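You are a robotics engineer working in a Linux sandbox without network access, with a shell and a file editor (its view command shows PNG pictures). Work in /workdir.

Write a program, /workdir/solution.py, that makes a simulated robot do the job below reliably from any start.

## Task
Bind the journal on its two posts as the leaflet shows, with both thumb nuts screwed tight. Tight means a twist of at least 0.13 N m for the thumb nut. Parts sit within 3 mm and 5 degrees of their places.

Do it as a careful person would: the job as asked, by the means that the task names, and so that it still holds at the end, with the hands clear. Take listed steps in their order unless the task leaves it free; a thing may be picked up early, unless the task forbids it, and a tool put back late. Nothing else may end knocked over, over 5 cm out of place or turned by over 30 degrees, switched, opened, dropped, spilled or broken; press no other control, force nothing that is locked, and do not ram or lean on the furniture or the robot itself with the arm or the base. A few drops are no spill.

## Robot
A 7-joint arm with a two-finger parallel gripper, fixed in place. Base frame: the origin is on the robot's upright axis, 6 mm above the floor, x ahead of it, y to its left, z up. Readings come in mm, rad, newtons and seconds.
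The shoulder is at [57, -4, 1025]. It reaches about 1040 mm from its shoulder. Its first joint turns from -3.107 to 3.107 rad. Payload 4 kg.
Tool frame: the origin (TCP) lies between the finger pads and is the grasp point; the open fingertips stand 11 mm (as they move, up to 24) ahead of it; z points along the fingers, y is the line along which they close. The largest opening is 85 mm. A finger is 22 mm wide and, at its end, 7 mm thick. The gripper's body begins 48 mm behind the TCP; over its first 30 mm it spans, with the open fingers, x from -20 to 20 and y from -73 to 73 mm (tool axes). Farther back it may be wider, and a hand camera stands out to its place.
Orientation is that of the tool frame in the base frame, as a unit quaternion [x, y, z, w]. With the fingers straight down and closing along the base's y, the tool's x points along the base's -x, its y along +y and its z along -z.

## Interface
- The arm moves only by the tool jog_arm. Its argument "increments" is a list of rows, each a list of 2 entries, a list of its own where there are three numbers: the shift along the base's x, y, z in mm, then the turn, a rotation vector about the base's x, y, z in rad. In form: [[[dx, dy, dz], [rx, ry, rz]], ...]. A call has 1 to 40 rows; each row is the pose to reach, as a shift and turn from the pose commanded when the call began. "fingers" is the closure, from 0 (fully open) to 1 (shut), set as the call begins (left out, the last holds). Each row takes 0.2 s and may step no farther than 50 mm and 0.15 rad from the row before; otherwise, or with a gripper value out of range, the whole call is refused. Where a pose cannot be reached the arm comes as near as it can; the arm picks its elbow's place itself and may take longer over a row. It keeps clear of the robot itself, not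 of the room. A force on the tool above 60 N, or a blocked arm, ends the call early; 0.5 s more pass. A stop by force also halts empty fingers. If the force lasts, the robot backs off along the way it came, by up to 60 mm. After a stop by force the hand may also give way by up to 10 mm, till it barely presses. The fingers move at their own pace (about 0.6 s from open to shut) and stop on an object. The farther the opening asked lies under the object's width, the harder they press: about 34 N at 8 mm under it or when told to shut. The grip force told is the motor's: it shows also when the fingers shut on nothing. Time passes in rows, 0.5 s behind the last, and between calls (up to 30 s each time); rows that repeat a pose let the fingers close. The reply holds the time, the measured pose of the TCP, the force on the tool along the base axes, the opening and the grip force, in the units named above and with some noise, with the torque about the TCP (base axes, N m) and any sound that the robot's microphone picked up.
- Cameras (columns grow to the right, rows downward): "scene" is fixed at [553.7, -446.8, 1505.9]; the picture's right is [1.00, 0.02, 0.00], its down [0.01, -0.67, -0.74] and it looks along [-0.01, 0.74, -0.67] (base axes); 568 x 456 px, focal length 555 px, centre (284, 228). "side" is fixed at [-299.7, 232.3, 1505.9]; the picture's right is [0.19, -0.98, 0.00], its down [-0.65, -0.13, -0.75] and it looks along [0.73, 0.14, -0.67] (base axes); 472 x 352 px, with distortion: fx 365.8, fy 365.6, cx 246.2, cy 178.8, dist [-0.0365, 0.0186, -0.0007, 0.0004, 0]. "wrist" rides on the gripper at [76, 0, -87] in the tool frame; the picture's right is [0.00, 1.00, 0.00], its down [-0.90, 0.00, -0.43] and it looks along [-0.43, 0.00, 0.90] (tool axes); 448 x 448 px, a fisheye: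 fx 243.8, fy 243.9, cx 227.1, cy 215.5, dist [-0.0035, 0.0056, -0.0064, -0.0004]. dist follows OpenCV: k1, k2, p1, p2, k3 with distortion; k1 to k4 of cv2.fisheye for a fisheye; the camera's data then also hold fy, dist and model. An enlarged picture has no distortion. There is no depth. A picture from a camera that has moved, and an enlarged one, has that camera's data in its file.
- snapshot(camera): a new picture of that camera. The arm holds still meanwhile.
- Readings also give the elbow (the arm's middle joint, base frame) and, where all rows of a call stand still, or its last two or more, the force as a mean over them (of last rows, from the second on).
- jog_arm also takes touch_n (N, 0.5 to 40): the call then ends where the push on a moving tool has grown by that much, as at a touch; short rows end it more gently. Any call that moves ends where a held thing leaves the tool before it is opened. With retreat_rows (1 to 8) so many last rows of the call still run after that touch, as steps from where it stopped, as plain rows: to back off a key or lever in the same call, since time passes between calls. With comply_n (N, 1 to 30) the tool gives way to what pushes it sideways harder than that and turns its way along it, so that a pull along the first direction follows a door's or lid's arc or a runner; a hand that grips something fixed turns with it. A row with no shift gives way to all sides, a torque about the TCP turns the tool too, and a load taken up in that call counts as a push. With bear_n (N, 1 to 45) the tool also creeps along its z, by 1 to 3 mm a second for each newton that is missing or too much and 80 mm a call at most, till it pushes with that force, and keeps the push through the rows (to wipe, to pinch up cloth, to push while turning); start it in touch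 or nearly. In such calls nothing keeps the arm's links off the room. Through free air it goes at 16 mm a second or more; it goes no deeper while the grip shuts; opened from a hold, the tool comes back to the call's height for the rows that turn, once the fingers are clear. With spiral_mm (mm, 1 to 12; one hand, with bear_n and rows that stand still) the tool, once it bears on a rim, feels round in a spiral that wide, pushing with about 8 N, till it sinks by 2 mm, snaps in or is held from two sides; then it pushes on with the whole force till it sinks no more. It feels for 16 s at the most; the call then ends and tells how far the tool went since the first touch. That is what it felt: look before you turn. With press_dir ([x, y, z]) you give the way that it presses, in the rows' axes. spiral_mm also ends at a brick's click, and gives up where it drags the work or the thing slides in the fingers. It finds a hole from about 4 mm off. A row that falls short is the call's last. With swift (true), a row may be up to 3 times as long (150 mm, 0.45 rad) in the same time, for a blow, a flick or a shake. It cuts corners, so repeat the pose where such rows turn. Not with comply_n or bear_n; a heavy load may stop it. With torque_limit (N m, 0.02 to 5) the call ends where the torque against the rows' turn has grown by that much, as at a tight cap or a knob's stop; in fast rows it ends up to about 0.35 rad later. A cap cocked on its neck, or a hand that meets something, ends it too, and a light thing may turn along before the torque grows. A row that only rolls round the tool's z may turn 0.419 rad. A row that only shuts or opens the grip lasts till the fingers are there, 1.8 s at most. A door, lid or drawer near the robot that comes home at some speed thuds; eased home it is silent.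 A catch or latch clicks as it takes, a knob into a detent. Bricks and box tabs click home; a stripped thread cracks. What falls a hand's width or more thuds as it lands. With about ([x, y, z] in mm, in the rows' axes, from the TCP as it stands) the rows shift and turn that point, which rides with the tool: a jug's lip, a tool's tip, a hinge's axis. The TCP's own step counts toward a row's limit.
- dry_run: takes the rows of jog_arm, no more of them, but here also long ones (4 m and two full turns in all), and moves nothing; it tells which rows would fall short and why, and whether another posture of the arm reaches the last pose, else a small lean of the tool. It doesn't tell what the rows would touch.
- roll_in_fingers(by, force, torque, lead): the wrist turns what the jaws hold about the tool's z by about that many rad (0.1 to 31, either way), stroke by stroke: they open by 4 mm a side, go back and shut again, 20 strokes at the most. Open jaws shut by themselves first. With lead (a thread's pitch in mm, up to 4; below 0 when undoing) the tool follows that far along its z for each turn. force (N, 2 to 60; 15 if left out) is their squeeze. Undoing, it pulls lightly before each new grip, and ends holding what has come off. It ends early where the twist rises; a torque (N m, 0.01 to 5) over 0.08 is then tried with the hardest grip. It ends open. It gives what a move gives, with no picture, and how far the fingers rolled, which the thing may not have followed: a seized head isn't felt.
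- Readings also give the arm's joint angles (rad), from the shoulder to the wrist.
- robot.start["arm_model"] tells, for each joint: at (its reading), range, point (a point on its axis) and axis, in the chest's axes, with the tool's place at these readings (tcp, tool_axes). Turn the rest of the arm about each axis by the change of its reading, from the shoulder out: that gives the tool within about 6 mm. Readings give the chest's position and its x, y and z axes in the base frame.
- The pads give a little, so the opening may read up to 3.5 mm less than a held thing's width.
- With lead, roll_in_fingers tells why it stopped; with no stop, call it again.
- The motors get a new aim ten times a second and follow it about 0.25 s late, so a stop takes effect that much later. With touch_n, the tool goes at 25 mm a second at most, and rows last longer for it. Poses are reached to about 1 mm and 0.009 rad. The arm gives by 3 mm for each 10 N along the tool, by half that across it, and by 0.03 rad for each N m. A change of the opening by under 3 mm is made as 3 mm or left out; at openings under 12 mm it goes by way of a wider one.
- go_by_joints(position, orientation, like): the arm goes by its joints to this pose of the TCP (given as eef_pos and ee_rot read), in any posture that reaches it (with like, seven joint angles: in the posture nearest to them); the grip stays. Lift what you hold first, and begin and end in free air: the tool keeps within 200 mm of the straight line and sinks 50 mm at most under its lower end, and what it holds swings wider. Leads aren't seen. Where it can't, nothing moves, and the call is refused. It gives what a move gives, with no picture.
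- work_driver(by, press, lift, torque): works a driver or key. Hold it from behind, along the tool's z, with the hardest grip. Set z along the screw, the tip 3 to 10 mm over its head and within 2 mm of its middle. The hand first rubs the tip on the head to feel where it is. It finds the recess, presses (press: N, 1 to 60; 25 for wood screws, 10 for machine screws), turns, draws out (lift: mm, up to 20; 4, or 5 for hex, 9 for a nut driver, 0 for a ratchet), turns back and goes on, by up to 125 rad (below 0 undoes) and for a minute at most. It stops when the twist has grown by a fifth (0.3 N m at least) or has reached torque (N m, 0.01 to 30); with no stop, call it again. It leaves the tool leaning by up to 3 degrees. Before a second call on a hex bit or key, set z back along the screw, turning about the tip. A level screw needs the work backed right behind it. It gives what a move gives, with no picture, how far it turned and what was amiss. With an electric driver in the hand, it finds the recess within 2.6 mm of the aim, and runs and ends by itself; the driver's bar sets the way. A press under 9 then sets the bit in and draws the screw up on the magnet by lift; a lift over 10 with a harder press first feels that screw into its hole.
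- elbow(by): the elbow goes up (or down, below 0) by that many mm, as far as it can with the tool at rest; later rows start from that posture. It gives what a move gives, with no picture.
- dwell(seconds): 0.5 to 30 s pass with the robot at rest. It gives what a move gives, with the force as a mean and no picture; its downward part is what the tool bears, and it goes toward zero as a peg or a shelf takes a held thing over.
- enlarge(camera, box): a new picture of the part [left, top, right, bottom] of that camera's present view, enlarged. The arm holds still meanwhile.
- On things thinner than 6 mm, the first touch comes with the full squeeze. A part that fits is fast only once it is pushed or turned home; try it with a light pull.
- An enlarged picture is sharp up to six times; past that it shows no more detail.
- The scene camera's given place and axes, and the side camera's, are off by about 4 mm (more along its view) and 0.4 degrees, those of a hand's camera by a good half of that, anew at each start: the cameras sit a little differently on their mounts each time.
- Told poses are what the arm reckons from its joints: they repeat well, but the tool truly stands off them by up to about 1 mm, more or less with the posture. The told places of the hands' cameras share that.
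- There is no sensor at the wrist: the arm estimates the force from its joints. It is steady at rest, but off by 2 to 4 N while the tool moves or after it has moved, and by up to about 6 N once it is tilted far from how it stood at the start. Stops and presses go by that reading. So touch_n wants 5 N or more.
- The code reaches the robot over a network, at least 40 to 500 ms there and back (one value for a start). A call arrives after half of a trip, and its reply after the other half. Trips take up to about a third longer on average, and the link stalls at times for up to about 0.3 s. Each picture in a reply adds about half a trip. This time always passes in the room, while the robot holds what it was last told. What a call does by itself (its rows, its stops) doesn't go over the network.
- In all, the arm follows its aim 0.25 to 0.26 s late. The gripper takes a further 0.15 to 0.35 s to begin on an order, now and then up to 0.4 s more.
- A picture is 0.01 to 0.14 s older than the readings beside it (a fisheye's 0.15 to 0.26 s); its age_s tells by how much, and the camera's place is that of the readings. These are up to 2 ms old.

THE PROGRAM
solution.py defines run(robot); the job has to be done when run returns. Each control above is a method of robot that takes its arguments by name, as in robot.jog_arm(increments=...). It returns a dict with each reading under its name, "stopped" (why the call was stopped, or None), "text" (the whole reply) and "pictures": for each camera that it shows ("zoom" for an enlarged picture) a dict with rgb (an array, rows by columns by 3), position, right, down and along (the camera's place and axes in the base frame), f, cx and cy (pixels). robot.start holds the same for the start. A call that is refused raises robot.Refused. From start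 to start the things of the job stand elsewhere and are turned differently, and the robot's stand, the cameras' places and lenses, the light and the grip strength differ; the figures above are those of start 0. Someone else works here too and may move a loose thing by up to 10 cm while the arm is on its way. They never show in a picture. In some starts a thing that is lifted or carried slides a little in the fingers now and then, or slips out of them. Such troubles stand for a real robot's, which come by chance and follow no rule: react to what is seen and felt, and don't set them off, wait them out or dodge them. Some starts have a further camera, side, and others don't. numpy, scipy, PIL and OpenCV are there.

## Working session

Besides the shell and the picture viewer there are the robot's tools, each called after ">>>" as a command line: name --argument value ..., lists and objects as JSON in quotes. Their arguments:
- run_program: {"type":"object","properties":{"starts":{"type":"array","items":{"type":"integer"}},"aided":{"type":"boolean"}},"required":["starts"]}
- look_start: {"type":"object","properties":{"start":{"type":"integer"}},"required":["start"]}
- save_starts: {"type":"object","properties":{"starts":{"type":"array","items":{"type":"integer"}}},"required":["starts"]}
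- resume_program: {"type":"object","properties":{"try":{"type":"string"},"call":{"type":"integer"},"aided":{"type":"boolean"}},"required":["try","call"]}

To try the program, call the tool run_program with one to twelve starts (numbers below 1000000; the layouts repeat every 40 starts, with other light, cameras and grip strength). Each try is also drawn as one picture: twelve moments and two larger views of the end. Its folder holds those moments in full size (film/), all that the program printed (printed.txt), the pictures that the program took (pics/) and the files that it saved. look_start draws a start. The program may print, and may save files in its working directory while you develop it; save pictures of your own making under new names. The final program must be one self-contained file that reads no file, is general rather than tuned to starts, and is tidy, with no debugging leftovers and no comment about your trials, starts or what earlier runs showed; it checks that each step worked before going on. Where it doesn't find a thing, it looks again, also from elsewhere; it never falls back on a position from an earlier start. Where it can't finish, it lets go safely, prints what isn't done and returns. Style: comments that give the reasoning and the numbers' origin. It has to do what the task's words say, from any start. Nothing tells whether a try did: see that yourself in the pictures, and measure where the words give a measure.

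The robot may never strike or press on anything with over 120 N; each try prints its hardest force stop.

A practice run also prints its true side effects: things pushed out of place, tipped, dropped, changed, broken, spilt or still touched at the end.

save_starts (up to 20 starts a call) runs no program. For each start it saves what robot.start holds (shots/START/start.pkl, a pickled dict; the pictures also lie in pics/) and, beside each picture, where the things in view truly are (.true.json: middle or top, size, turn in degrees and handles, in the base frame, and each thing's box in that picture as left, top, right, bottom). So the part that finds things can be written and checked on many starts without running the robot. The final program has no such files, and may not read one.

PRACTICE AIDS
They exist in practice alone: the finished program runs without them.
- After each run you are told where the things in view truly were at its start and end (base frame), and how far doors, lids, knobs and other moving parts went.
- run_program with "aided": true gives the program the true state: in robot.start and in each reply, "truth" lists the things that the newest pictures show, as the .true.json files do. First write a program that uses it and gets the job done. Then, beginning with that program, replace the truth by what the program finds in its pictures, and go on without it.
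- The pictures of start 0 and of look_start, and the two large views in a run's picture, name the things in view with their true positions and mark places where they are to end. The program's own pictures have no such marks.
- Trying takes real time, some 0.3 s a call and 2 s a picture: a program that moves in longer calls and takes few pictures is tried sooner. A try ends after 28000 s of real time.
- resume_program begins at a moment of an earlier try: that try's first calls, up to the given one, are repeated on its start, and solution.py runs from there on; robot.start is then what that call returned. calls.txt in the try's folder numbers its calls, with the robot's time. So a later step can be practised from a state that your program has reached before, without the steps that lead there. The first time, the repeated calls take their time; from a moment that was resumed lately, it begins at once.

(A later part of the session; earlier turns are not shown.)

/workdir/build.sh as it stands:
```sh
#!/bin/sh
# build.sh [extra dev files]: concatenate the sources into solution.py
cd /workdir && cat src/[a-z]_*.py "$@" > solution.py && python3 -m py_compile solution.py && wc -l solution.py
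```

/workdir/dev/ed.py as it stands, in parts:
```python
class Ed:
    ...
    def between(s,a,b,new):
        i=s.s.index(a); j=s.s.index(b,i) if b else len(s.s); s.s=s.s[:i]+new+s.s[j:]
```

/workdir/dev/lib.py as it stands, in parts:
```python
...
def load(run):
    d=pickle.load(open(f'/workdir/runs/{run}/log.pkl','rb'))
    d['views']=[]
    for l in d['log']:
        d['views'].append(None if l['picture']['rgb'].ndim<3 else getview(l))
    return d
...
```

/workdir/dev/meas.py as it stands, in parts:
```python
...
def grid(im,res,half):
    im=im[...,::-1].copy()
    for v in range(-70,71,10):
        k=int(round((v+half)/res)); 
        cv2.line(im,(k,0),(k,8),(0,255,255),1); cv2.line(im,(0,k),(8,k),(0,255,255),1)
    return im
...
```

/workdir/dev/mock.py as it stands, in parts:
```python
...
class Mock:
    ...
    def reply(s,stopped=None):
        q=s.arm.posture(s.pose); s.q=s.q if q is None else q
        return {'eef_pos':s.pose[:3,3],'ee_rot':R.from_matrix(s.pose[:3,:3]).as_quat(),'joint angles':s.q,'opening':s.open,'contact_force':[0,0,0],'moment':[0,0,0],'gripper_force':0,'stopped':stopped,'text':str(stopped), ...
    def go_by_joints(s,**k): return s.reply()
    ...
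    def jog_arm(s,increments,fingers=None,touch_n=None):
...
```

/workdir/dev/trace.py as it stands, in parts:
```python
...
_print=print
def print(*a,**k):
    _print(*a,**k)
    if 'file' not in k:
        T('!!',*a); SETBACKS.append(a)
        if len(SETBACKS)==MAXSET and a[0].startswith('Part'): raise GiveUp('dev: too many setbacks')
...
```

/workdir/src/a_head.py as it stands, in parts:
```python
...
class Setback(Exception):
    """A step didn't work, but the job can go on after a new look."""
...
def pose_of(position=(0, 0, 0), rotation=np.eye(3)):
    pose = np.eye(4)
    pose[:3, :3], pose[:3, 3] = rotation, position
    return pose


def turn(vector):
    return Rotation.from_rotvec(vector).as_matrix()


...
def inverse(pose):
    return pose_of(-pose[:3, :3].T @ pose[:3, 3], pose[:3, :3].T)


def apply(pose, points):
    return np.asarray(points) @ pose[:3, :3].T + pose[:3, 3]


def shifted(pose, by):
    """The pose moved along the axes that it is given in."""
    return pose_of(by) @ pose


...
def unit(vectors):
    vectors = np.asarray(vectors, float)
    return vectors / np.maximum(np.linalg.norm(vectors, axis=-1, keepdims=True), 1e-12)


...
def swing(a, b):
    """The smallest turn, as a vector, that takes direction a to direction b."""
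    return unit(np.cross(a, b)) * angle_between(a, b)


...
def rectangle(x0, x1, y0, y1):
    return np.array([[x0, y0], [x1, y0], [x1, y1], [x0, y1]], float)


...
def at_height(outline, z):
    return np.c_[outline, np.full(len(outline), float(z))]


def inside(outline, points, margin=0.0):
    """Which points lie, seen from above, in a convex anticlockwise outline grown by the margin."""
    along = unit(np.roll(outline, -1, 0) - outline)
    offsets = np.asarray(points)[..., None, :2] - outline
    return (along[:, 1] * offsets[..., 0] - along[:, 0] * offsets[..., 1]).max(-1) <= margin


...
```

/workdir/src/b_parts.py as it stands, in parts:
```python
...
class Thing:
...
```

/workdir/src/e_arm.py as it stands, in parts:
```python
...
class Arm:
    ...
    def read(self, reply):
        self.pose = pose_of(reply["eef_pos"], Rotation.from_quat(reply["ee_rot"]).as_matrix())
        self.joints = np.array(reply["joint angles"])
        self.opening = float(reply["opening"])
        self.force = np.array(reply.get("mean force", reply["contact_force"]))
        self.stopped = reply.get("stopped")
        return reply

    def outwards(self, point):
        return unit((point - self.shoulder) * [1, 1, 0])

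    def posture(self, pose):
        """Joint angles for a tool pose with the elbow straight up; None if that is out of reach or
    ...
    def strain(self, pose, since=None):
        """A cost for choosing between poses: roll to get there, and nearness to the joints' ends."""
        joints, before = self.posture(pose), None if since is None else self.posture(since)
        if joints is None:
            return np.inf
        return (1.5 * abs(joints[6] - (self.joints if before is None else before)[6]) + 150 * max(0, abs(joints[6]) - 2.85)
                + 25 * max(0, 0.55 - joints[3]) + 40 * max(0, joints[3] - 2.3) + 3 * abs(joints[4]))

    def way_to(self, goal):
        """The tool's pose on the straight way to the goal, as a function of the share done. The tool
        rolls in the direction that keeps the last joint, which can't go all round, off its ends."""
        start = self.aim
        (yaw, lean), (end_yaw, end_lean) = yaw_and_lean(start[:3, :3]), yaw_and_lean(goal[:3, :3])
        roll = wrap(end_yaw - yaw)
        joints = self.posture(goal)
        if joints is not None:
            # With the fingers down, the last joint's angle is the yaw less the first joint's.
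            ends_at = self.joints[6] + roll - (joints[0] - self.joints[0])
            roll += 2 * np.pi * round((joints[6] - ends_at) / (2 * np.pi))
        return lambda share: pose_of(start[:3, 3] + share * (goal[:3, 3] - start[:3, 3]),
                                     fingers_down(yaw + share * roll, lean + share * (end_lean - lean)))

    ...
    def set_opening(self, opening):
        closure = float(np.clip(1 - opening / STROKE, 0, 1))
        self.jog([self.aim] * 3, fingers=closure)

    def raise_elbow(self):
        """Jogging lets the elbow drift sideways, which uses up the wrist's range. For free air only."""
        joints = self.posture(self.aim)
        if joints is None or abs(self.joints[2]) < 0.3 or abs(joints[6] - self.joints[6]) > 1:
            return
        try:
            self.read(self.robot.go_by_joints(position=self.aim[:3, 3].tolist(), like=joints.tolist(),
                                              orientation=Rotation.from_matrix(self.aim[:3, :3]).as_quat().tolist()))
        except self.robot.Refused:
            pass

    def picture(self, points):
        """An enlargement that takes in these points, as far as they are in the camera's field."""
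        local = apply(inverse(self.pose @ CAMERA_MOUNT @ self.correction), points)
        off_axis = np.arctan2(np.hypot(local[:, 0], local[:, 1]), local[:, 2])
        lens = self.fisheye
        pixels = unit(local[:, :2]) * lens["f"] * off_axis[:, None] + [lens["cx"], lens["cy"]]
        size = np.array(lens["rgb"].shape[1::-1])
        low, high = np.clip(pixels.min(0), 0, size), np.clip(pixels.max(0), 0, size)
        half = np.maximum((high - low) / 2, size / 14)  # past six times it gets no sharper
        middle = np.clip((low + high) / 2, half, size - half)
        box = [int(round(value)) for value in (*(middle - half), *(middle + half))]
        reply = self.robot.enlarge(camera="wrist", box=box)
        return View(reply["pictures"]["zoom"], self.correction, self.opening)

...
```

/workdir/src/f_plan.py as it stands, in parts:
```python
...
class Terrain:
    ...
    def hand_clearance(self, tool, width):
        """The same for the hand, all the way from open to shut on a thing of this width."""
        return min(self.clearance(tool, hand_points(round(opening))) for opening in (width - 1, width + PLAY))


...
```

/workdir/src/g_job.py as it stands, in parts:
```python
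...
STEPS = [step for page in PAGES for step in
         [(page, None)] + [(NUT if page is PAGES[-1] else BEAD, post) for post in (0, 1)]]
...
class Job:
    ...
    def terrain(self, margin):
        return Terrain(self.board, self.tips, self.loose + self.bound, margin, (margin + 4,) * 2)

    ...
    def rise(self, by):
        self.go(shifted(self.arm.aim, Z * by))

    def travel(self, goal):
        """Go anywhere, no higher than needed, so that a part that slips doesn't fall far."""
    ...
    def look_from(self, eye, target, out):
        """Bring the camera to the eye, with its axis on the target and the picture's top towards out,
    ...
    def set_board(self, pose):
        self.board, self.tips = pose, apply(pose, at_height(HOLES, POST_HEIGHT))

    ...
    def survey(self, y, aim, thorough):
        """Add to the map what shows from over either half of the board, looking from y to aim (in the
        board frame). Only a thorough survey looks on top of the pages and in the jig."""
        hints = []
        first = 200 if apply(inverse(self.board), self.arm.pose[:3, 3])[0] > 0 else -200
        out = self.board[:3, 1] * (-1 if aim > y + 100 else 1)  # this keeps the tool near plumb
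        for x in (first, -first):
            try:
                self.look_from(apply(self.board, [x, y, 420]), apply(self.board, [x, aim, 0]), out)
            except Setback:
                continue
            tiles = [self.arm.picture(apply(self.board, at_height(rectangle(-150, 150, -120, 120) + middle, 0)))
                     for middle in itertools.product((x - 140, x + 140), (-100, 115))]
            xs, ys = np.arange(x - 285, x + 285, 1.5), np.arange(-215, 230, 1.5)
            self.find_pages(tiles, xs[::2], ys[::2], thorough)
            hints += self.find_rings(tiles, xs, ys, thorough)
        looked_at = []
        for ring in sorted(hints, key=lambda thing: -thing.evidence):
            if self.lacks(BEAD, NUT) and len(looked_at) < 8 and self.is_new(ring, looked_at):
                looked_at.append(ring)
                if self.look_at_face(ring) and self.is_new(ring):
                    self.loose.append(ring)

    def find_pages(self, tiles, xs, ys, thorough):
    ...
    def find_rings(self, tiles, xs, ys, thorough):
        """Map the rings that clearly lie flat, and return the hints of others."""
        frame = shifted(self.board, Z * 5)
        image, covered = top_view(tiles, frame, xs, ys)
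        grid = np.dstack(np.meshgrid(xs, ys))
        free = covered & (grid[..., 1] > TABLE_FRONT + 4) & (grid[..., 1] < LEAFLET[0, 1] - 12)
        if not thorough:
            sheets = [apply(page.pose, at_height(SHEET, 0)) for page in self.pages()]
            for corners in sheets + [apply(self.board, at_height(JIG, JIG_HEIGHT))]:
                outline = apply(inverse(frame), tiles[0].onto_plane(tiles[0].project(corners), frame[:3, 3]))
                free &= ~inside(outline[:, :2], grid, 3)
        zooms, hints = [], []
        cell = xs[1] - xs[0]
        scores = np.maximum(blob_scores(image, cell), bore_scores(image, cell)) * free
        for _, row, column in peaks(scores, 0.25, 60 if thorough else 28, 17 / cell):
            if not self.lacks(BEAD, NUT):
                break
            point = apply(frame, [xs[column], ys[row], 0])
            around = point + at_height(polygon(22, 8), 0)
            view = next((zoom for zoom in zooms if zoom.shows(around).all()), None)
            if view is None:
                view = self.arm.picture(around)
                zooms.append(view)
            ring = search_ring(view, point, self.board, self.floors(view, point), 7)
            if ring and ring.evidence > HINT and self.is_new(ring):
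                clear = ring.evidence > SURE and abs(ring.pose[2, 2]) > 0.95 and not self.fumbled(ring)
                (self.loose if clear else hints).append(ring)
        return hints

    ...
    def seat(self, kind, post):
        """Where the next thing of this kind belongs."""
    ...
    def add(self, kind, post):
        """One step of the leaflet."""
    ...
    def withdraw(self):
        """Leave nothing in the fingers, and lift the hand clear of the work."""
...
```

>>> resume_program --try "023_start19" --call 43

```text
start 19: the program ran to its end; ended at 66 s after 1 calls; force stops 0; side effects: none; picture: runs/024_start19/film.png
truly, at the start (base frame, mm): teal journal page middle [592.0, -348.0, 765.0], turned -71.0 degrees; spacer bead middle [346.0, 55.0, 764.0], turned -167.0 degrees; spacer bead middle [316.0, -65.0, 764.0], turned 100.0 degrees; brown journal page middle [316.0, 378.0, 764.0], turned 159.0 degrees; spacer bead middle [280.0, 28.0, 746.0], turned -51.0 degrees; spacer bead middle [327.0, 18.0, 764.0], turned 6.0 degrees; yellow journal page middle [523.0, 171.0, 765.0], turned -86.0 degrees; spacer bead middle [335.0, -29.0, 764.0], turned -79.0 degrees; spacer bead middle [442.0, -185.0, 764.0], turned -91.0 degrees; pink journal page middle [387.0, -305.0, 765.0], turned -91.0 degrees; spacer bead middle [491.0, -106.0, 764.0], turned 92.0 degrees; spacer bead middle [655.0, -221.0, 746.0], turned 82.0 degrees; blue journal page middle [518.0, 301.0, 765.0], turned -87.0 degrees; spacer bead middle [527.0, -225.0, 764.0], turned 123.0 degrees; spacer bead middle [504.0, -138.0, 764.0], turned 110.0 degrees; front cover middle [342.0, 147.0, 765.0], turned 102.0 degrees
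truly, at the end (base frame, mm): teal journal page middle [592.0, -348.0, 765.0], turned -71.0 degrees; spacer bead middle [346.0, 55.0, 764.0], turned -167.0 degrees; spacer bead middle [316.0, -65.0, 764.0], turned 100.0 degrees; brown journal page middle [316.0, 378.0, 764.0], turned 159.0 degrees; spacer bead middle [280.0, 28.0, 746.0], turned -51.0 degrees; spacer bead middle [327.0, 18.0, 764.0], turned 6.0 degrees; yellow journal page middle [523.0, 171.0, 765.0], turned -86.0 degrees; spacer bead middle [335.0, -29.0, 764.0], turned -79.0 degrees; spacer bead middle [442.0, -185.0, 764.0], turned -91.0 degrees; pink journal page middle [387.0, -305.0, 765.0], turned -91.0 degrees; spacer bead middle [491.0, -106.0, 764.0], turned 92.0 degrees; spacer bead middle [655.0, -221.0, 746.0], turned 82.0 degrees; blue journal page middle [518.0, 301.0, 765.0], turned -87.0 degrees; spacer bead middle [527.0, -225.0, 764.0], turned 123.0 degrees; spacer bead middle [504.0, -138.0, 764.0], turned 110.0 degrees; front cover middle [342.0, 147.0, 765.0], turned 102.0 degrees
time_s: 64.9
eef_pos: [541.7, -263.6, 889.2]
ee_rot: [0.775, 0.631, 0.031, 0.027]
contact_force: [0.4, 0.4, -0.4]
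moment: [-0.03, 0.12, 0.01]
opening: 49.9
gripper_force: 0.1
joint angles: [-3.06, -1.185, -1.539, 1.428, -1.272, 1.634, 2.728]
elbow: [450.0, 43.9, 1176.8]
out of reach, approached as far as the arm can: row 17 (row 17: joint 1 at its end (1 is at the shoulder); short by 15.0 mm and 0.035 rad)
joints allow a turn about the tool's z of: [5.76, -0.349]
chest position: [-0.1, 0.1, 1024.8]
chest axes: [[1.0, 0.0, 0.0], [0.0, 1.0, 0.0], [0.0, 0.0, 1.0]]
['stopped', 'text', 'time_s', 'eef_pos', 'ee_rot', 'contact_force', 'moment', 'opening', 'gripper_force', 'joint angles', 'elbow', 'out of reach, approached as far as the arm can', "joints allow a turn about the tool's z of", 'chest position', 'chest axes', 'pictures', 'arm_model'] []
time_s: 66.1
eef_pos: [542.3, -263.4, 889.3]
ee_rot: [0.775, 0.63, 0.033, 0.028]
contact_force: [-0.2, 0.7, -0.5]
mean force: [-0.26, 0.67, -0.6]
moment: [-0.08, 0.03, -0.03]
opening: 49.9
gripper_force: 0.1
joint angles: [-3.058, -1.183, -1.539, 1.428, -1.274, 1.632, 2.726]
elbow: [449.9, 44.1, 1178.0]
joints allow a turn about the tool's z of: [5.76, -0.349]
chest position: [-0.1, 0.1, 1024.8]
chest axes: [[1.0, 0.0, 0.0], [0.0, 1.0, 0.0], [0.0, 0.0, 1.0]]
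```

```bash
cd /workdir && for r in runs/02[13]_*; do echo $r $(grep find_board $r/trace.txt | grep -o 'array(\[[^]]*' | head -1) $(grep '^pick' $r/trace.txt | grep -o 'q\[ *[-0-9.]*' | tr -d 'q[ ' | head -24| tr '\n' ' '); done
```

```text
runs/021_start0 array([521.41, 340.92, 752.45 -0.05 -1.09 -0.76 -0.55 -0.97 -0.56 -0.47 -1. -0.83 0.03 -0.81 -0.62 -0.44 -0.4 0.1 0.04 0.01 -0. -0.56 -0.84 0.47 0.34
runs/021_start1 array([423.67, 456.42, 748.92 0.04 0.19 0.13 -0.34 -0.16 -0.08 -0.25 -0.13 -0.11 0.36 -0.21 -0.61 -0.22 -0.14 -0.13 -0.45 -0.3 0.28
runs/021_start10 array([565.15, 300.69, 760.25 0.03 -0.56 -0.73 -0.58 -0.61 -0.53 -0.41 -0.91 -0.5 -0.6 -0.27 -0.53 -0.35 -0.34 -0.25 -0.2 -0.5 -0.68 0.55 0.29
runs/021_start11 array([460.72, 293.22, 749.74 -0.93 -0.46 -0.33 -0.08 -0.49 -0.35 -0.98 -0.41 -0.31 -0.14 0.07 0.19 0.04 0.15 0.16 0.23 0.19 -0.6 -0.61 0.69 0.37
runs/021_start12 array([471.97, 432.81, 748.77 0.12 0.15 -0.59 -0.43 -0.74 -0.42 -0.34 -0.6 -0.48 -0.36 -0.7 -0.31 -0.17 -0.39 -0.16 -0.27 -0.14 -0.21 0.01 -0.23 -0.63 -0.32
runs/021_start13 array([362.18, 377.52, 753.06 -0.53 -0.43 -0.28 -0.65 -0.01 -0.09 -0.67 -0.35 -0.16 0.19 -0.46 -0.33 -0.4 -0.18
runs/021_start16 array([419.35, 303.21, 753.67 0.57 0.53 0.1 0.12 -0.44 0.23 0.25 -0.32 -0.2 -0.13 -0.1 -0.29 -0.18 -0.17 -0.23 -0.1 0.01 -0.35 -0.06 -0.3 0.03 -0.16
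runs/021_start3 array([385.05, 463. , 750.03 -1.02 -0.61 -0.33 -0.19 0.06 -0.01 -0.56 -0.41 -0.2 -0.15 -0.18 -0.14 -0.34 -0.17 -0.02 -0.05 0.02 -0.23 0.24
runs/021_start4 array([502.73, 393.8 , 752.49 0.23 -0.24 -0.17 -0.68 -0.17 -0.15 -0.31 0.07 0.13 -0.29 -0.01 -0.02 -0.16 -0.03 0.08 0.54 -0.16 -0.11 0.12
runs/021_start6 array([359.97, 383.21, 750.58 -0.44 -0.12 0.01 -0.61 -0.19 -0.13 -0.32 -0.19 -0.12 0.47 0.09 0.1 -0.13 -0.1 0.02 0.35 0.12 -0.26 0.42
runs/023_start14 array([ 464.29, -125.76, 757.75 0.9 0.61 0.38 0.63 0.2 0.19 0.49 0.04 0.12 0.13 0.19 0.18 0.12 -0.16 0.82 0.34 0.25 0.69 0.19 -0.12 0.48
runs/023_start15 array([415.14, 354.08, 753.6 0.27 0.13 0.33 0.05 0.07 0.14 0.27 0.18 0.59 0.26 0.31 0.25 0.06 0.19 -0.04 -0.02 -0.47 -0.3 0.17
runs/023_start17 array([363.24, 330.86, 754.09 0.44 0.15 0.08 -0.26 -0.4 -0.25 -0.98 -0.56 -0.21 0.15 -0.02 -0.04 0.06 -0.24 -0.07 -0.05 -0.68 -0.23 0.45 0.28
runs/023_start18 array([446.11, 329.81, 753.4 -0.67 -0.4 -0.33 -0.47 -0.51 -0.35 -0.71 -0.29 -0.27 -0.09 -0.3 -0.11 -0.08
runs/023_start19 array([452.15, -1.47, 759.44 1.75 2.55 2.86 0.03 -0.16 -0.18 -0.56 -0.3 -0.24 -0.44 -0.23 0. -0.39 -0.14 0.41 0.09 -0.23 0.5
runs/023_start20 array([435.09, 367.27, 748.85 0.07 -0. 0. 0.43 -0.06 -0.11 -0.11 -0.04 0.23 -0.02 0.1 -0.08 -0.05 -0.23 -0.11 0.01 -0.32 -0.23 0.31
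runs/023_start21 array([390.12, 415.53, 755.54 -0.86 -0.62 -0.44 -0.85 -0.43 -0.16 -0.78 -0.43 -0.31 0.11 -0.37 -0.6 -0.44 -0.22 -0.16 -0.97 -0.66 -0.35 0.64 0.46
runs/023_start22 array([450.67, -72.52, 754.07 1.75 2.18 2.68 1.68 2.84 2.78 1.76 2.34 2.81 2.63 2.36 1.96 2.23 2.72 2.68 1.62 2.26 2.75
runs/023_start23 array([398.43, 384.47, 761.51 0.13 -0.42 -0.12 0.02 0.45 -0.3 -0.17 -0.42 -0.23 -0.24 -0.32 -0.14 -0.06 -0.24 -0.14 -0.1 -0.36 -0.32 -0.16 0.59 0.4
runs/023_start53 array([362.87, 376.73, 751.02 -0.53 -0.39 -0.24 -0.6 -0.63 -0.42 -0.91 -0.38 -0.18 -0.07 -0.74 -0.41 -0.67 -0.42 0.2 0.15 -0.87 -0.39 0.25
runs/023_start8 array([469.25, 58.07, 752.67 -0.45 -0.13 -0.07 -0.54 0.13 0.12 -0.36 -0.02 -0.08 -0.39 0.04 0.07 -0.15 -0.03 0.02 0.02 -0.19 0.82 0.47
runs/023_start9 array([595.96, -9.6 , 752.75 0.15 0.77 -0.4 -0.23 -0.1 -0.1 -0.11 -0.16 -0.14 0.16 -0.22 -0.07 0.03 -0.14 -0.01 -0.28 0.14 -0.18 -0.07 0.18
```

View /workdir/runs/024_start19/film.png

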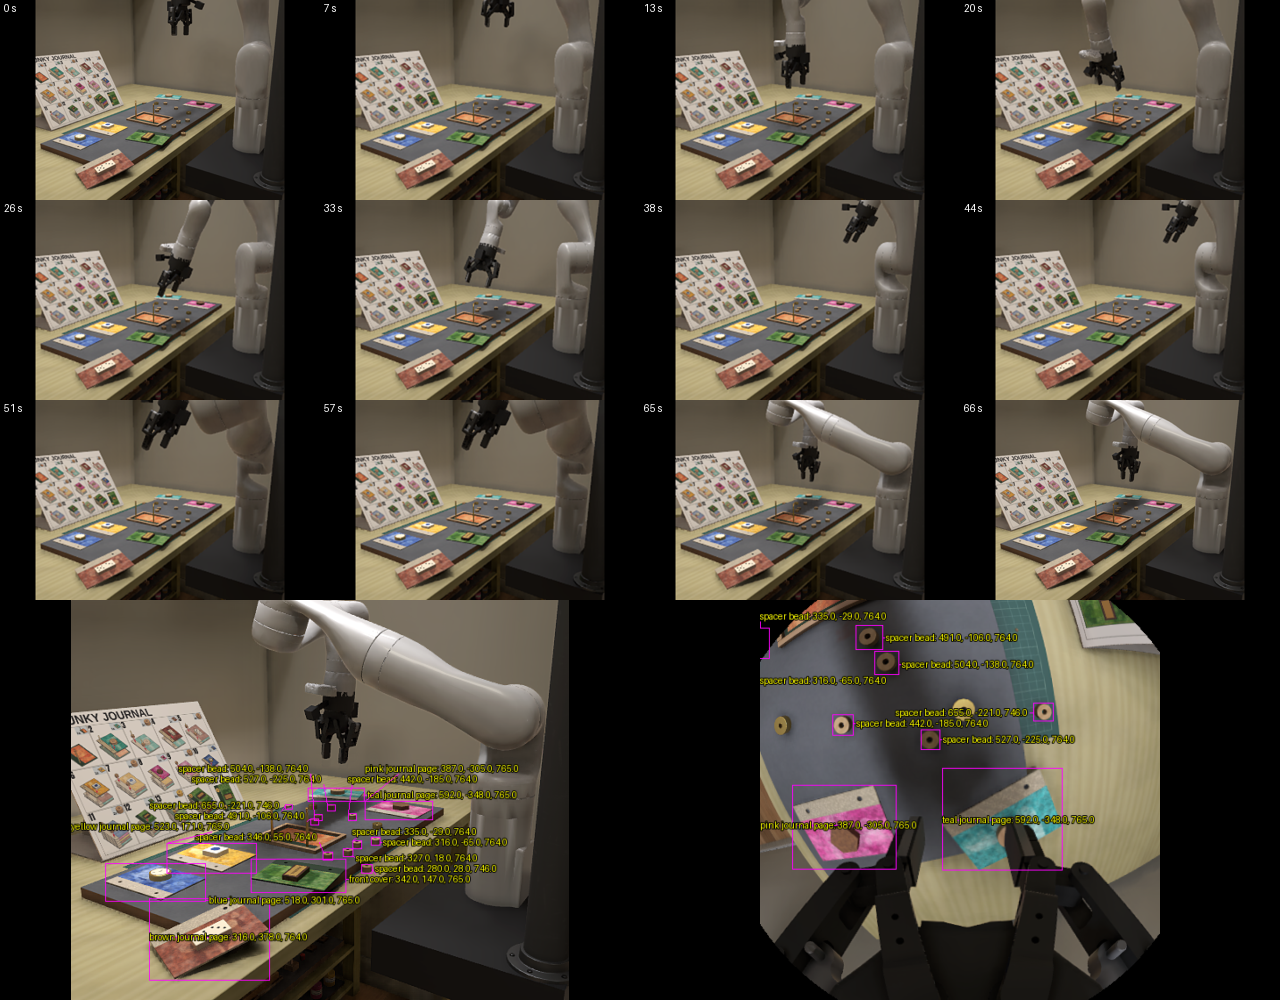

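```bash
cd /workdir && python3 - <<'EOF'
from dev.ed import Ed
with Ed('src/e_arm.py') as e:
    e.between('    def raise_elbow(self):','    def picture(self, points):','''    def by_joints(self, goal):
        """Go to a pose nearby and end with the elbow straight up, if that can be done. For free air only."""
        joints = self.posture(goal)
        if joints is not None and abs(joints[6] - self.joints[6]) < 1:
            with suppress(self.robot.Refused):
                self.read(self.robot.go_by_joints(position=goal[:3, 3].tolist(), like=joints.tolist(),
                                                  orientation=Rotation.from_matrix(goal[:3, :3]).as_quat().tolist()))
                self.aim = goal

    def raise_elbow(self):
        """Jogging lets the elbow drift sideways, which uses up the wrist's range."""
        if abs(self.joints[2]) > 0.3:
            self.by_joints(self.aim)

    def unfold(self):
        """Lean the upper arm forward to 0.3 rad, at about 600 mm of reach for each rad: from upright,
        a jog to the side can swing it the wrong way round."""
        joints = self.posture(self.aim)
        if joints is not None and joints[1] < 0.2:
            self.by_joints(shifted(self.aim, turn(Z * joints[0]) @ X * 600 * (0.3 - joints[1])))

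''')
    e.rep('''            ends_at = self.joints[6] + roll - (joints[0] - self.joints[0])
''','''            ends_at = self.joints[6] + roll - swing(self.outwards(start[:3, 3]), self.outwards(goal[:3, 3]))[2]
''')
with Ed('src/g_job.py') as e:
    e.rep('''            hints += self.find_rings(tiles, xs, ys, thorough)
        looked_at''','''            hints += self.find_rings(tiles, xs, ys, thorough)
            self.arm.unfold()
        looked_at''')
EOF
cat > dev/q10.py <<'EOF'
from dev.p1 import *
for st,run in ((19,'023_start19'),(14,'023_start14'),(9,'023_start9'),(18,'023_start18'),(12,'021_start12')):
  j=job(st,run); B=j.board; print(run,B[:3,3])
  def tr(t): j.arm.aim=t; j.arm.joints=j.arm.posture(t)
  j.travel=tr; j.arm.raise_elbow=lambda:0
  j.arm.by_joints=lambda g: print('      ->',apply(inverse(B),g[:3,3]),j.arm.posture(g),'clear %.0f'%j.terrain(8).hand_clearance(g,70))
  for y,aim in ((-135,-125),(-290,-90),(110,-70)):
    for x in (200,-200):
        try: j.look_from(apply(B,[x,y,420]),apply(B,[x,aim,0]),B[:3,1]*(-1 if aim>y+100 else 1))
        except Setback: print('  no'); continue
        print('  ',x,y,apply(inverse(B),j.arm.aim[:3,3]),j.arm.joints); j.arm.unfold()
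EOF
python3 -m dev.q10
```

```text
023_start19 [452.15  -1.47 759.44]
   200 -135 [ 199.9  -163.08  307.91] [-1.14 -0.15  0.    2.04 -0.48  1.12  1.37]
      -> [451.18 -60.48 307.91] [-1.14  0.49  0.    1.25 -0.46  1.25  1.3 ] clear 306
   -200 -135 [-200.1  -163.08  307.91] [ 1.16 -0.24  0.    2.1   0.47  1.11 -1.29]
      -> [-489.17  -22.06  307.91] [ 1.16  0.53  0.    1.18  0.44  1.24 -1.22] clear 306
   200 -290 [ 200.1  -214.36  332.65] [-0.85 -0.07  0.    1.78  0.    1.43 -2.25]
      -> [373.17 -73.25 332.65] [-0.85  0.47  0.    1.1   0.    1.58 -2.25] clear 316
   -200 -290 [-199.9  -214.36  332.65] [ 0.84 -0.14  0.    1.84 -0.    1.44  2.34]
      -> [-387.6   -31.15  332.65] [ 0.84  0.5   0.    1.04 -0.    1.6   2.34] clear 316
   200 110 [199.9   37.87 329.73] [-0.44  0.38  0.    1.24 -0.02  1.48  0.48]
   -200 110 [-200.1    37.87  329.73] [ 0.45  0.34  0.    1.3   0.02  1.46 -0.41]
023_start14 [ 464.29 -125.76  757.75]
   200 -135 [ 199.9  -163.08  307.91] [-1.28  0.07  0.    1.83 -0.49  1.13  1.43]
      -> [ 329.23 -118.86  307.91] [-1.28  0.39  0.    1.42 -0.47  1.21  1.38] clear 288
   -200 -135 [-200.1  -163.08  307.91] [ 0.67 -0.41  0.    2.2   0.35  1.01 -0.84]
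      -> [-475.94  161.68  307.91] [ 0.67  0.64  0.    1.    0.33  1.16 -0.78] clear 306
   200 -290 [ 200.1  -214.36  332.65] [-1.05  0.13  0.    1.57  0.    1.44 -2.13]
      -> [ 286.4  -160.16  332.65] [-1.05  0.38  0.    1.25  0.    1.52 -2.13] clear 316
   -200 -290 [-199.9  -214.36  332.65] [ 0.39 -0.24  0.    1.91 -0.    1.46  2.71]
      -> [-334.44   77.36  332.65] [ 0.39  0.56  0.    0.96 -0.    1.63  2.71] clear 316
   200 110 [199.9   37.87 329.73] [-0.66  0.55  0.    0.98 -0.02  1.58  0.62]
   -200 110 [-200.1    37.87  329.73] [ 0.17  0.32  0.    1.35  0.01  1.44 -0.21]
023_start9 [595.96  -9.6  752.75]
   200 -135 [ 199.9  -163.08  307.91] [-0.74  0.08  0.    1.84 -0.42  0.92  1.  ]
      -> [292.45 -72.09 307.91] [-0.74  0.38  0.    1.44 -0.39  1.01  0.95] clear 288
   -200 -135 [-200.1  -163.08  307.91] [ 0.67 -0.03  0.    1.95  0.35  0.86 -0.8 ]
      -> [-313.17   -3.3   307.91] [ 0.67  0.43  0.    1.37  0.32  0.97 -0.75] clear 288
   200 -290 [ 200.1  -214.36  332.65] [-0.59  0.21  0.    1.5   0.    1.44 -2.51]
   -200 -290 [-199.9  -214.36  332.65] [ 0.52  0.12  0.    1.61 -0.    1.42  2.67]
      -> [-249.74 -116.84  332.65] [ 0.52  0.38  0.    1.26 -0.    1.51  2.67] clear 316
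   200 110 [199.9   37.87 329.73] [-0.35  0.8   0.    0.53 -0.02  1.77  0.4 ]
   -200 110 [-200.1    37.87  329.73] [ 0.33  0.71  0.    0.72  0.01  1.68 -0.28]
023_start18 [446.11 329.81 753.4 ]
   200 -135 [ 199.9  -163.08  307.91] [-0.06 -0.03  0.    1.95 -0.4   0.91  0.96]
      -> [336.7  -17.84 307.91] [-0.06  0.43  0.    1.37 -0.37  1.02  0.9 ] clear 288
   -200 -135 [-200.1  -163.08  307.91] [ 1.48 -0.01  0.    1.93  0.42  0.92 -0.99]
      -> [-331.95  -32.49  307.91] [ 1.48  0.42  0.    1.38  0.38  1.03 -0.94] clear 288
   200 -290 [ 200.1  -214.36  332.65] [ 0.11  0.1   0.    1.63  0.    1.42 -2.56]
      -> [ 266.89 -112.84  332.65] [ 0.11  0.39  0.    1.24  0.    1.51 -2.56] clear 316
   -200 -290 [-199.9  -214.36  332.65] [ 1.31  0.12  0.    1.61 -0.    1.42  2.53]
      -> [-263.67 -123.75  332.65] [ 1.31  0.38  0.    1.25 -0.    1.51  2.53] clear 316
   200 110 [199.9   37.87 329.73] [ 0.35  0.65  0.    0.82 -0.01  1.64  0.35]
   -200 110 [-200.1    37.87  329.73] [ 1.06  0.67  0.    0.79  0.01  1.65 -0.37]
021_start12 [471.97 432.81 748.77]
   200 -135 [ 199.9  -163.08  307.91] [ 0.23  0.11  0.    1.82 -0.31  0.82  0.7 ]
      -> [257.64 -63.79 307.91] [ 0.23  0.37  0.    1.47 -0.29  0.91  0.66] clear 288
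   -200 -135 [-200.1  -163.08  307.91] [ 1.42  0.18  0.    1.73  0.37  0.88 -0.85]
      -> [-243.3  -107.61  307.91] [ 1.42  0.34  0.    1.51  0.35  0.94 -0.82] clear 288
   200 -290 [ 200.1  -214.36  332.65] [ 0.34  0.26  0.    1.44  0.    1.44 -2.72]
   -200 -290 [-199.9  -214.36  332.65] [ 1.3   0.32  0.    1.35 -0.    1.47  2.6 ]
   200 110 [196.24  22.07 326.94] [ 0.49  0.83  0.    0.49 -0.01  1.74  0.27]
   -200 110 [-177.96   27.37  324.85] [ 0.96  0.92  0.    0.36 -0.26  1.8   0.29]
```

```bash
cd /workdir && grep -n go_by runs/023_start19/calls.txt runs/023_start22/calls.txt; sed -n 14,44p runs/023_start19/calls.txt | tr '\n' ';'; python3 - <<'EOF'
from dev.ed import Ed
with Ed('src/e_arm.py') as e:
    e.rep('at about 600 mm','at about 400 mm'); e.rep('@ X * 600','@ X * 400')
with Ed('src/g_job.py') as e:
    e.rep('''            self.arm.unfold()
        looked_at''','''        self.arm.unfold()
        looked_at''')
EOF
cat > solution.py <<'EOF'
def run(robot):
    print(robot.jog_arm(increments=[[[0,0,0],[0,0,0]]]*2)['joint angles'])
EOF
```

```text
runs/023_start19/calls.txt:3:3 8.7 s go_by_joints
runs/023_start19/calls.txt:49:49 81.8 s go_by_joints
runs/023_start19/calls.txt:67:67 104.8 s go_by_joints
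runs/023_start19/calls.txt:154:154 240.6 s go_by_joints
runs/023_start19/calls.txt:173:173 267.9 s go_by_joints
runs/023_start22/calls.txt:19:19 36.2 s go_by_joints
runs/023_start22/calls.txt:38:38 54.6 s go_by_joints
runs/023_start22/calls.txt:52:52 80.7 s go_by_joints
runs/023_start22/calls.txt:56:56 89.4 s go_by_joints
runs/023_start22/calls.txt:76:76 109.3 s go_by_joints
14 30.1 s jog_arm;15 30.4 s enlarge;16 33.1 s jog_arm;17 33.4 s enlarge;18 38.1 s jog_arm;19 38.8 s enlarge;20 39.2 s enlarge;21 39.7 s enlarge;22 40.1 s enlarge;23 40.7 s enlarge;24 41.9 s enlarge;25 43.7 s enlarge;26 44.2 s enlarge;27 44.7 s enlarge;28 45.3 s enlarge;29 45.8 s enlarge;30 46.4 s enlarge;31 46.9 s enlarge;32 47.4 s enlarge;33 51.3 s jog_arm;34 51.6 s enlarge;35 52.0 s enlarge;36 52.5 s enlarge;37 53.0 s enlarge;38 53.6 s enlarge;39 54.8 s enlarge;40 55.9 s enlarge;41 57.1 s enlarge;42 60.5 s jog_arm;43 65.2 s jog_arm;44 66.4 s jog_arm;
```

>>> resume_program --try "023_start19" --call 42

```text
start 19: the program ran to its end; ended at 62 s after 1 calls; force stops 0; side effects: none; picture: runs/025_start19/film.png
truly, at the start (base frame, mm): teal journal page middle [592.0, -348.0, 765.0], turned -71.0 degrees; spacer bead middle [346.0, 55.0, 764.0], turned -167.0 degrees; spacer bead middle [316.0, -65.0, 764.0], turned 100.0 degrees; brown journal page middle [316.0, 378.0, 764.0], turned 159.0 degrees; spacer bead middle [280.0, 28.0, 746.0], turned -51.0 degrees; spacer bead middle [327.0, 18.0, 764.0], turned 6.0 degrees; yellow journal page middle [523.0, 171.0, 765.0], turned -86.0 degrees; spacer bead middle [335.0, -29.0, 764.0], turned -79.0 degrees; spacer bead middle [442.0, -185.0, 764.0], turned -91.0 degrees; pink journal page middle [387.0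, -305.0, 765.0], turned -91.0 degrees; spacer bead middle [491.0, -106.0, 764.0], turned 92.0 degrees; spacer bead middle [655.0, -221.0, 746.0], turned 82.0 degrees; blue journal page middle [518.0, 301.0, 765.0], turned -87.0 degrees; spacer bead middle [527.0, -225.0, 764.0], turned 123.0 degrees; spacer bead middle [504.0, -138.0, 764.0], turned 110.0 degrees; front cover middle [342.0, 147.0, 765.0], turned 102.0 degrees
truly, at the end (base frame, mm): teal journal page middle [592.0, -348.0, 765.0], turned -71.0 degrees; spacer bead middle [346.0, 55.0, 764.0], turned -167.0 degrees; spacer bead middle [316.0, -65.0, 764.0], turned 100.0 degrees; brown journal page middle [316.0, 378.0, 764.0], turned 159.0 degrees; spacer bead middle [280.0, 28.0, 746.0], turned -51.0 degrees; spacer bead middle [327.0, 18.0, 764.0], turned 6.0 degrees; yellow journal page middle [523.0, 171.0, 765.0], turned -86.0 degrees; spacer bead middle [335.0, -29.0, 764.0], turned -79.0 degrees; spacer bead middle [442.0, -185.0, 764.0], turned -91.0 degrees; pink journal page middle [387.0, -305.0, 765.0], turned -91.0 degrees; spacer bead middle [491.0, -106.0, 764.0], turned 92.0 degrees; spacer bead middle [655.0, -221.0, 746.0], turned 82.0 degrees; blue journal page middle [518.0, 301.0, 765.0], turned -87.0 degrees; spacer bead middle [527.0, -225.0, 764.0], turned 123.0 degrees; spacer bead middle [504.0, -138.0, 764.0], turned 110.0 degrees; front cover middle [342.0, 147.0, 765.0], turned 102.0 degrees
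[-1.429, -1.248, -0.4, 2.091, -0.908, 1.93, 0.826]
```

```bash
cd /workdir && python3 - <<'EOF'
from dev.ed import Ed
with Ed('src/e_arm.py') as e:
    e.between('    def by_joints(self, goal):','    def picture(self, points):','''    def by_joints(self, goal):
        """Go to a pose in free air and end with the elbow straight up. False if that can't be done."""
        joints = self.posture(goal)
        if joints is not None:
            with suppress(self.robot.Refused):
                self.read(self.robot.go_by_joints(position=goal[:3, 3].tolist(), like=joints.tolist(),
                                                  orientation=Rotation.from_matrix(goal[:3, :3]).as_quat().tolist()))
                self.aim = self.pose.copy() if self.stopped else goal
                return not self.stopped
        return False

    def raise_elbow(self):
        """Jogging lets the elbow drift sideways, which uses up the wrist's range."""
        joints = self.posture(self.aim)
        if joints is not None and np.abs(joints - self.joints)[:3].max() > 0.3:
            self.by_joints(self.aim)

    def unfold(self):
        """Lean the upper arm forward to 0.3 rad, at about 400 mm of reach for each rad: from upright,
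        a jog to the side swings it the wrong way round."""
        joints = self.posture(self.aim)
        if joints is not None and joints[1] < 0.2:
            self.by_joints(shifted(self.aim, turn(Z * joints[0]) @ X * 400 * (0.3 - joints[1])))

''')
with Ed('src/g_job.py') as e:
    e.between('''        for pull, roll in itertools.product(range(0, 400, 20)''','''        raise Setback("the camera can't be brought there")''','''        arm = self.arm
        for pull, roll in itertools.product(sorted(range(-200, 400, 20), key=abs), (0, 0.6, -0.6)):
            place = eye - arm.outwards(eye) * pull
            along = unit(target - place)
            down = turn(along * roll) @ unit(along * (along @ out) - out)
            tool = pose_of(place, np.array([np.cross(down, along), down, along]).T) @ inverse(CAMERA_MOUNT)
            if arm.strain(tool) < 15:
                high_up = min(tool[2, 3], arm.aim[2, 3]) > target[2] + 250
                if not (high_up and arm.by_joints(tool)):
                    self.travel(tool)
                    arm.raise_elbow()
                return
''')
EOF
sed -n '/def survey/,/def find_pages/p' src/g_job.py; grep -n "go_by_joints" -A8 dev/mock.py | head -30; cat dev/ed.py
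```

```text
    def survey(self, y, aim, thorough):
        """Add to the map what shows from over either half of the board, looking from y to aim (in the
        board frame). Only a thorough survey looks on top of the pages and in the jig."""
        hints = []
        first = 200 if apply(inverse(self.board), self.arm.pose[:3, 3])[0] > 0 else -200
        out = self.board[:3, 1] * (-1 if aim > y + 100 else 1)  # this keeps the tool near plumb
        for x in (first, -first):
            try:
                self.look_from(apply(self.board, [x, y, 420]), apply(self.board, [x, aim, 0]), out)
            except Setback:
                continue
            tiles = [self.arm.picture(apply(self.board, at_height(rectangle(-150, 150, -120, 120) + middle, 0)))
                     for middle in itertools.product((x - 140, x + 140), (-100, 115))]
            xs, ys = np.arange(x - 285, x + 285, 1.5), np.arange(-215, 230, 1.5)
            self.find_pages(tiles, xs[::2], ys[::2], thorough)
            hints += self.find_rings(tiles, xs, ys, thorough)
        self.arm.unfold()
        looked_at = []
        for ring in sorted(hints, key=lambda thing: -thing.evidence):
            if self.lacks(BEAD, NUT) and len(looked_at) < 8 and self.is_new(ring, looked_at):
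                looked_at.append(ring)
                if self.look_at_face(ring) and self.is_new(ring):
                    self.loose.append(ring)

    def find_pages(self, tiles, xs, ys, thorough):
18:    def go_by_joints(s,**k): return s.reply()
19-    def local(s,t): return inverse(s.B)@t.pose
20-    def on_post(s,t):
21-        p=s.local(t); h=apply(p,at_height(HOLES,0))[0] if isinstance(t.kind,Page) else p[:3,3]
22-        return np.linalg.norm(h[:2]-HOLES,axis=1).min()<2.5
23-    def jog_arm(s,increments,fingers=None,touch_n=None):
24-        assert 1<=len(increments)<=40; base=s.pose.copy(); last=base; s.t+=1+.2*len(increments); s.since+=1
25-        if fingers is not None:
26-            w=85*(1-fingers)
class Ed:
    def __init__(s,p): s.p=p; s.s=open(p).read()
    def __enter__(s): return s
    def __exit__(s,*a):
        if a[0] is None: open(s.p,'w').write(s.s)
    def rep(s,a,b):
        assert s.s.count(a)==1,(s.s.count(a),a)
        s.s=s.s.replace(a,b)
    def between(s,a,b,new):
        i=s.s.index(a); j=s.s.index(b,i) if b else len(s.s); s.s=s.s[:i]+new+s.s[j:]
```

```bash
cd /workdir && python3 - <<'EOF'
from dev.ed import Ed
with Ed('src/g_job.py') as e:
    e.between('''            tiles = [self.arm.picture(apply(self.board, at_height(rectangle(-150''','''            self.find_pages(tiles, xs[::2]''','''            xs, ys = np.arange(x - half_width, x + half_width, 1.5), np.arange(TABLE_FRONT - 10, back, 1.5)
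            quarters = [rectangle(a[0] - 10, a[-1] + 10, b[0] - 10, b[-1] + 10)
                        for a, b in itertools.product(np.array_split(xs, 2), np.array_split(ys, 2))]
            tiles = [self.arm.picture(apply(self.board, at_height(quarter, 0))) for quarter in quarters]
''')
    e.rep('''Only a thorough survey looks on top of the pages and in the jig."""
        hints = []
''','''Only a thorough survey looks on top of the pages, in the jig and far out on the table."""
        hints = []
        half_width, back = (345, 320) if thorough else (285, 230)
''')
    e.rep('''        free = covered & (grid[..., 1] > TABLE_FRONT + 4) & (grid[..., 1] < LEAFLET[0, 1] - 12)
''','''        leaflet = LEAFLET[:, :2] * [1.4, 1]  # it rises, so it shows wider; its drawings would pass for rings
        free = covered & (grid[..., 1] > TABLE_FRONT + 4) & ~inside(leaflet, grid, 12)
''')
with Ed('dev/mock.py') as e:
    e.rep("def go_by_joints(s,**k): return s.reply()","def go_by_joints(s,position,orientation,like):\n        s.pose=pose_of(position,Rotation.from_quat(orientation).as_matrix()); return s.reply()")
EOF
cat > dev/mkresume.py <<'EOF'
# hook that goes on with the job from a moment of an earlier try: RUN N_BOUND [N_STEPS]
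import sys,pickle,numpy as np
run,n=sys.argv[1],int(sys.argv[2]); m=int(sys.argv[3]) if len(sys.argv)>3 else 18
d=pickle.load(open(f'/workdir/runs/{run}/log.pkl','rb'))
open('/workdir/dev/e9.py','w').write(f'''
MAXTIME=5000
def _run(robot):
    robot.start['pictures']=robot.snapshot(camera='wrist')['pictures']
    job=Job(robot); JOB[0]=job
    job.set_board(np.array({d['B'].tolist()})); job.arm.correction=np.array({d['correction'].tolist()})
    for k,p in STEPS[:{n}]: job.bound.append(Thing(k,job.seat(k,p)))
    try:
        job.arm.set_opening(45); job.rise(60)
        for k,p in STEPS[{n}:{n+m}]: job.add(k,p)
    except GiveUp as r: _print('gave up',r)
    job.withdraw()
''')
EOF
./build.sh dev/trace.py && python3 dev/mock.py | tail -5; python3 dev/mkresume.py 023_start18 12 2 && ./build.sh dev/trace.py dev/e9.py
```

```text
1868 solution.py
The journal is bound and both nuts are tight.
1038.2000000000003 [('teal', 6), ('brown', 19), ('yellow', 32), ('pink', 45), ('blue', 58), ('front', 71), ('spacer', 37), ('spacer', 37), ('spacer', 50), ('spacer', 24), ('spacer', 50), ('spacer', 11), ('spacer', 63), ('spacer', 11), ('spacer', 24), ('spacer', 63), ('thumb', 76), ('thumb', 76)]
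1880 solution.py
```

>>> resume_program --try "023_start18" --call 398

```text
start 18: the program ran to its end; ended at 705 s after 146 calls; force stops 0; side effects: none; picture: runs/026_start18/film.png
truly, at the start (base frame, mm): teal journal page middle [785.0, 122.0, 759.0], turned -35.0 degrees; spacer bead middle [277.0, 290.0, 758.0], turned 69.0 degrees; spacer bead middle [437.0, 129.0, 758.0], turned -74.0 degrees; brown journal page middle [113.0, 541.0, 759.0], turned -106.0 degrees; spacer bead middle [470.0, 178.0, 758.0], turned -104.0 degrees; spacer bead middle [292.0, 210.0, 740.0], turned 155.0 degrees; yellow journal page middle [399.0, 510.0, 759.0], turned -49.0 degrees; spacer bead middle [532.0, 143.0, 758.0], turned 3.0 degrees; spacer bead middle [466.0, 28.0, 740.0], turned -59.0 degrees; pink journal page middle [590.0, -9.0, 759.0], turned 130.0 degrees; spacer bead middle [567.0, 239.0, 758.0], turned 139.0 degrees; spacer bead middle [349.0, 209.0, 758.0], turned -157.0 degrees; blue journal page middle [317.0, 611.0, 759.0], turned -50.0 degrees; spacer bead middle [508.0, 224.0, 758.0], turned 142.0 degrees; spacer bead middle [594.0, 314.0, 758.0], turned 129.0 degrees; front cover middle [280.0, 413.0, 759.0], turned -53.0 degrees
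truly, at the end (base frame, mm): teal journal page middle [446.0, 331.0, 762.0], turned -51.0 degrees; spacer bead middle [456.0, 386.0, 789.0], turned 51.0 degrees; spacer bead middle [456.0, 385.0, 802.0], turned -44.0 degrees; brown journal page middle [446.0, 331.0, 775.0], turned -51.0 degrees; spacer bead middle [456.0, 386.0, 776.0], turned -88.0 degrees; spacer bead middle [391.0, 333.0, 802.0], turned 150.0 degrees; yellow journal page middle [446.0, 332.0, 788.0], turned -51.0 degrees; spacer bead middle [391.0, 332.0, 815.0], turned 33.0 degrees; spacer bead middle [466.0, 28.0, 740.0], turned -59.0 degrees; pink journal page middle [445.0, 331.0, 801.0], turned -51.0 degrees; spacer bead middle [391.0, 333.0, 776.0], turned 159.0 degrees; spacer bead middle [391.0, 333.0, 789.0], turned -137.0 degrees; blue journal page middle [445.0, 331.0, 814.0], turned -51.0 degrees; spacer bead middle [391.0, 332.0, 764.0], turned 177.0 degrees; spacer bead middle [456.0, 385.0, 764.0], turned 149.0 degrees; front cover middle [280.0, 413.0, 759.0], turned -53.0 degrees
Part 13: the blue page isn't where it was seen.
```

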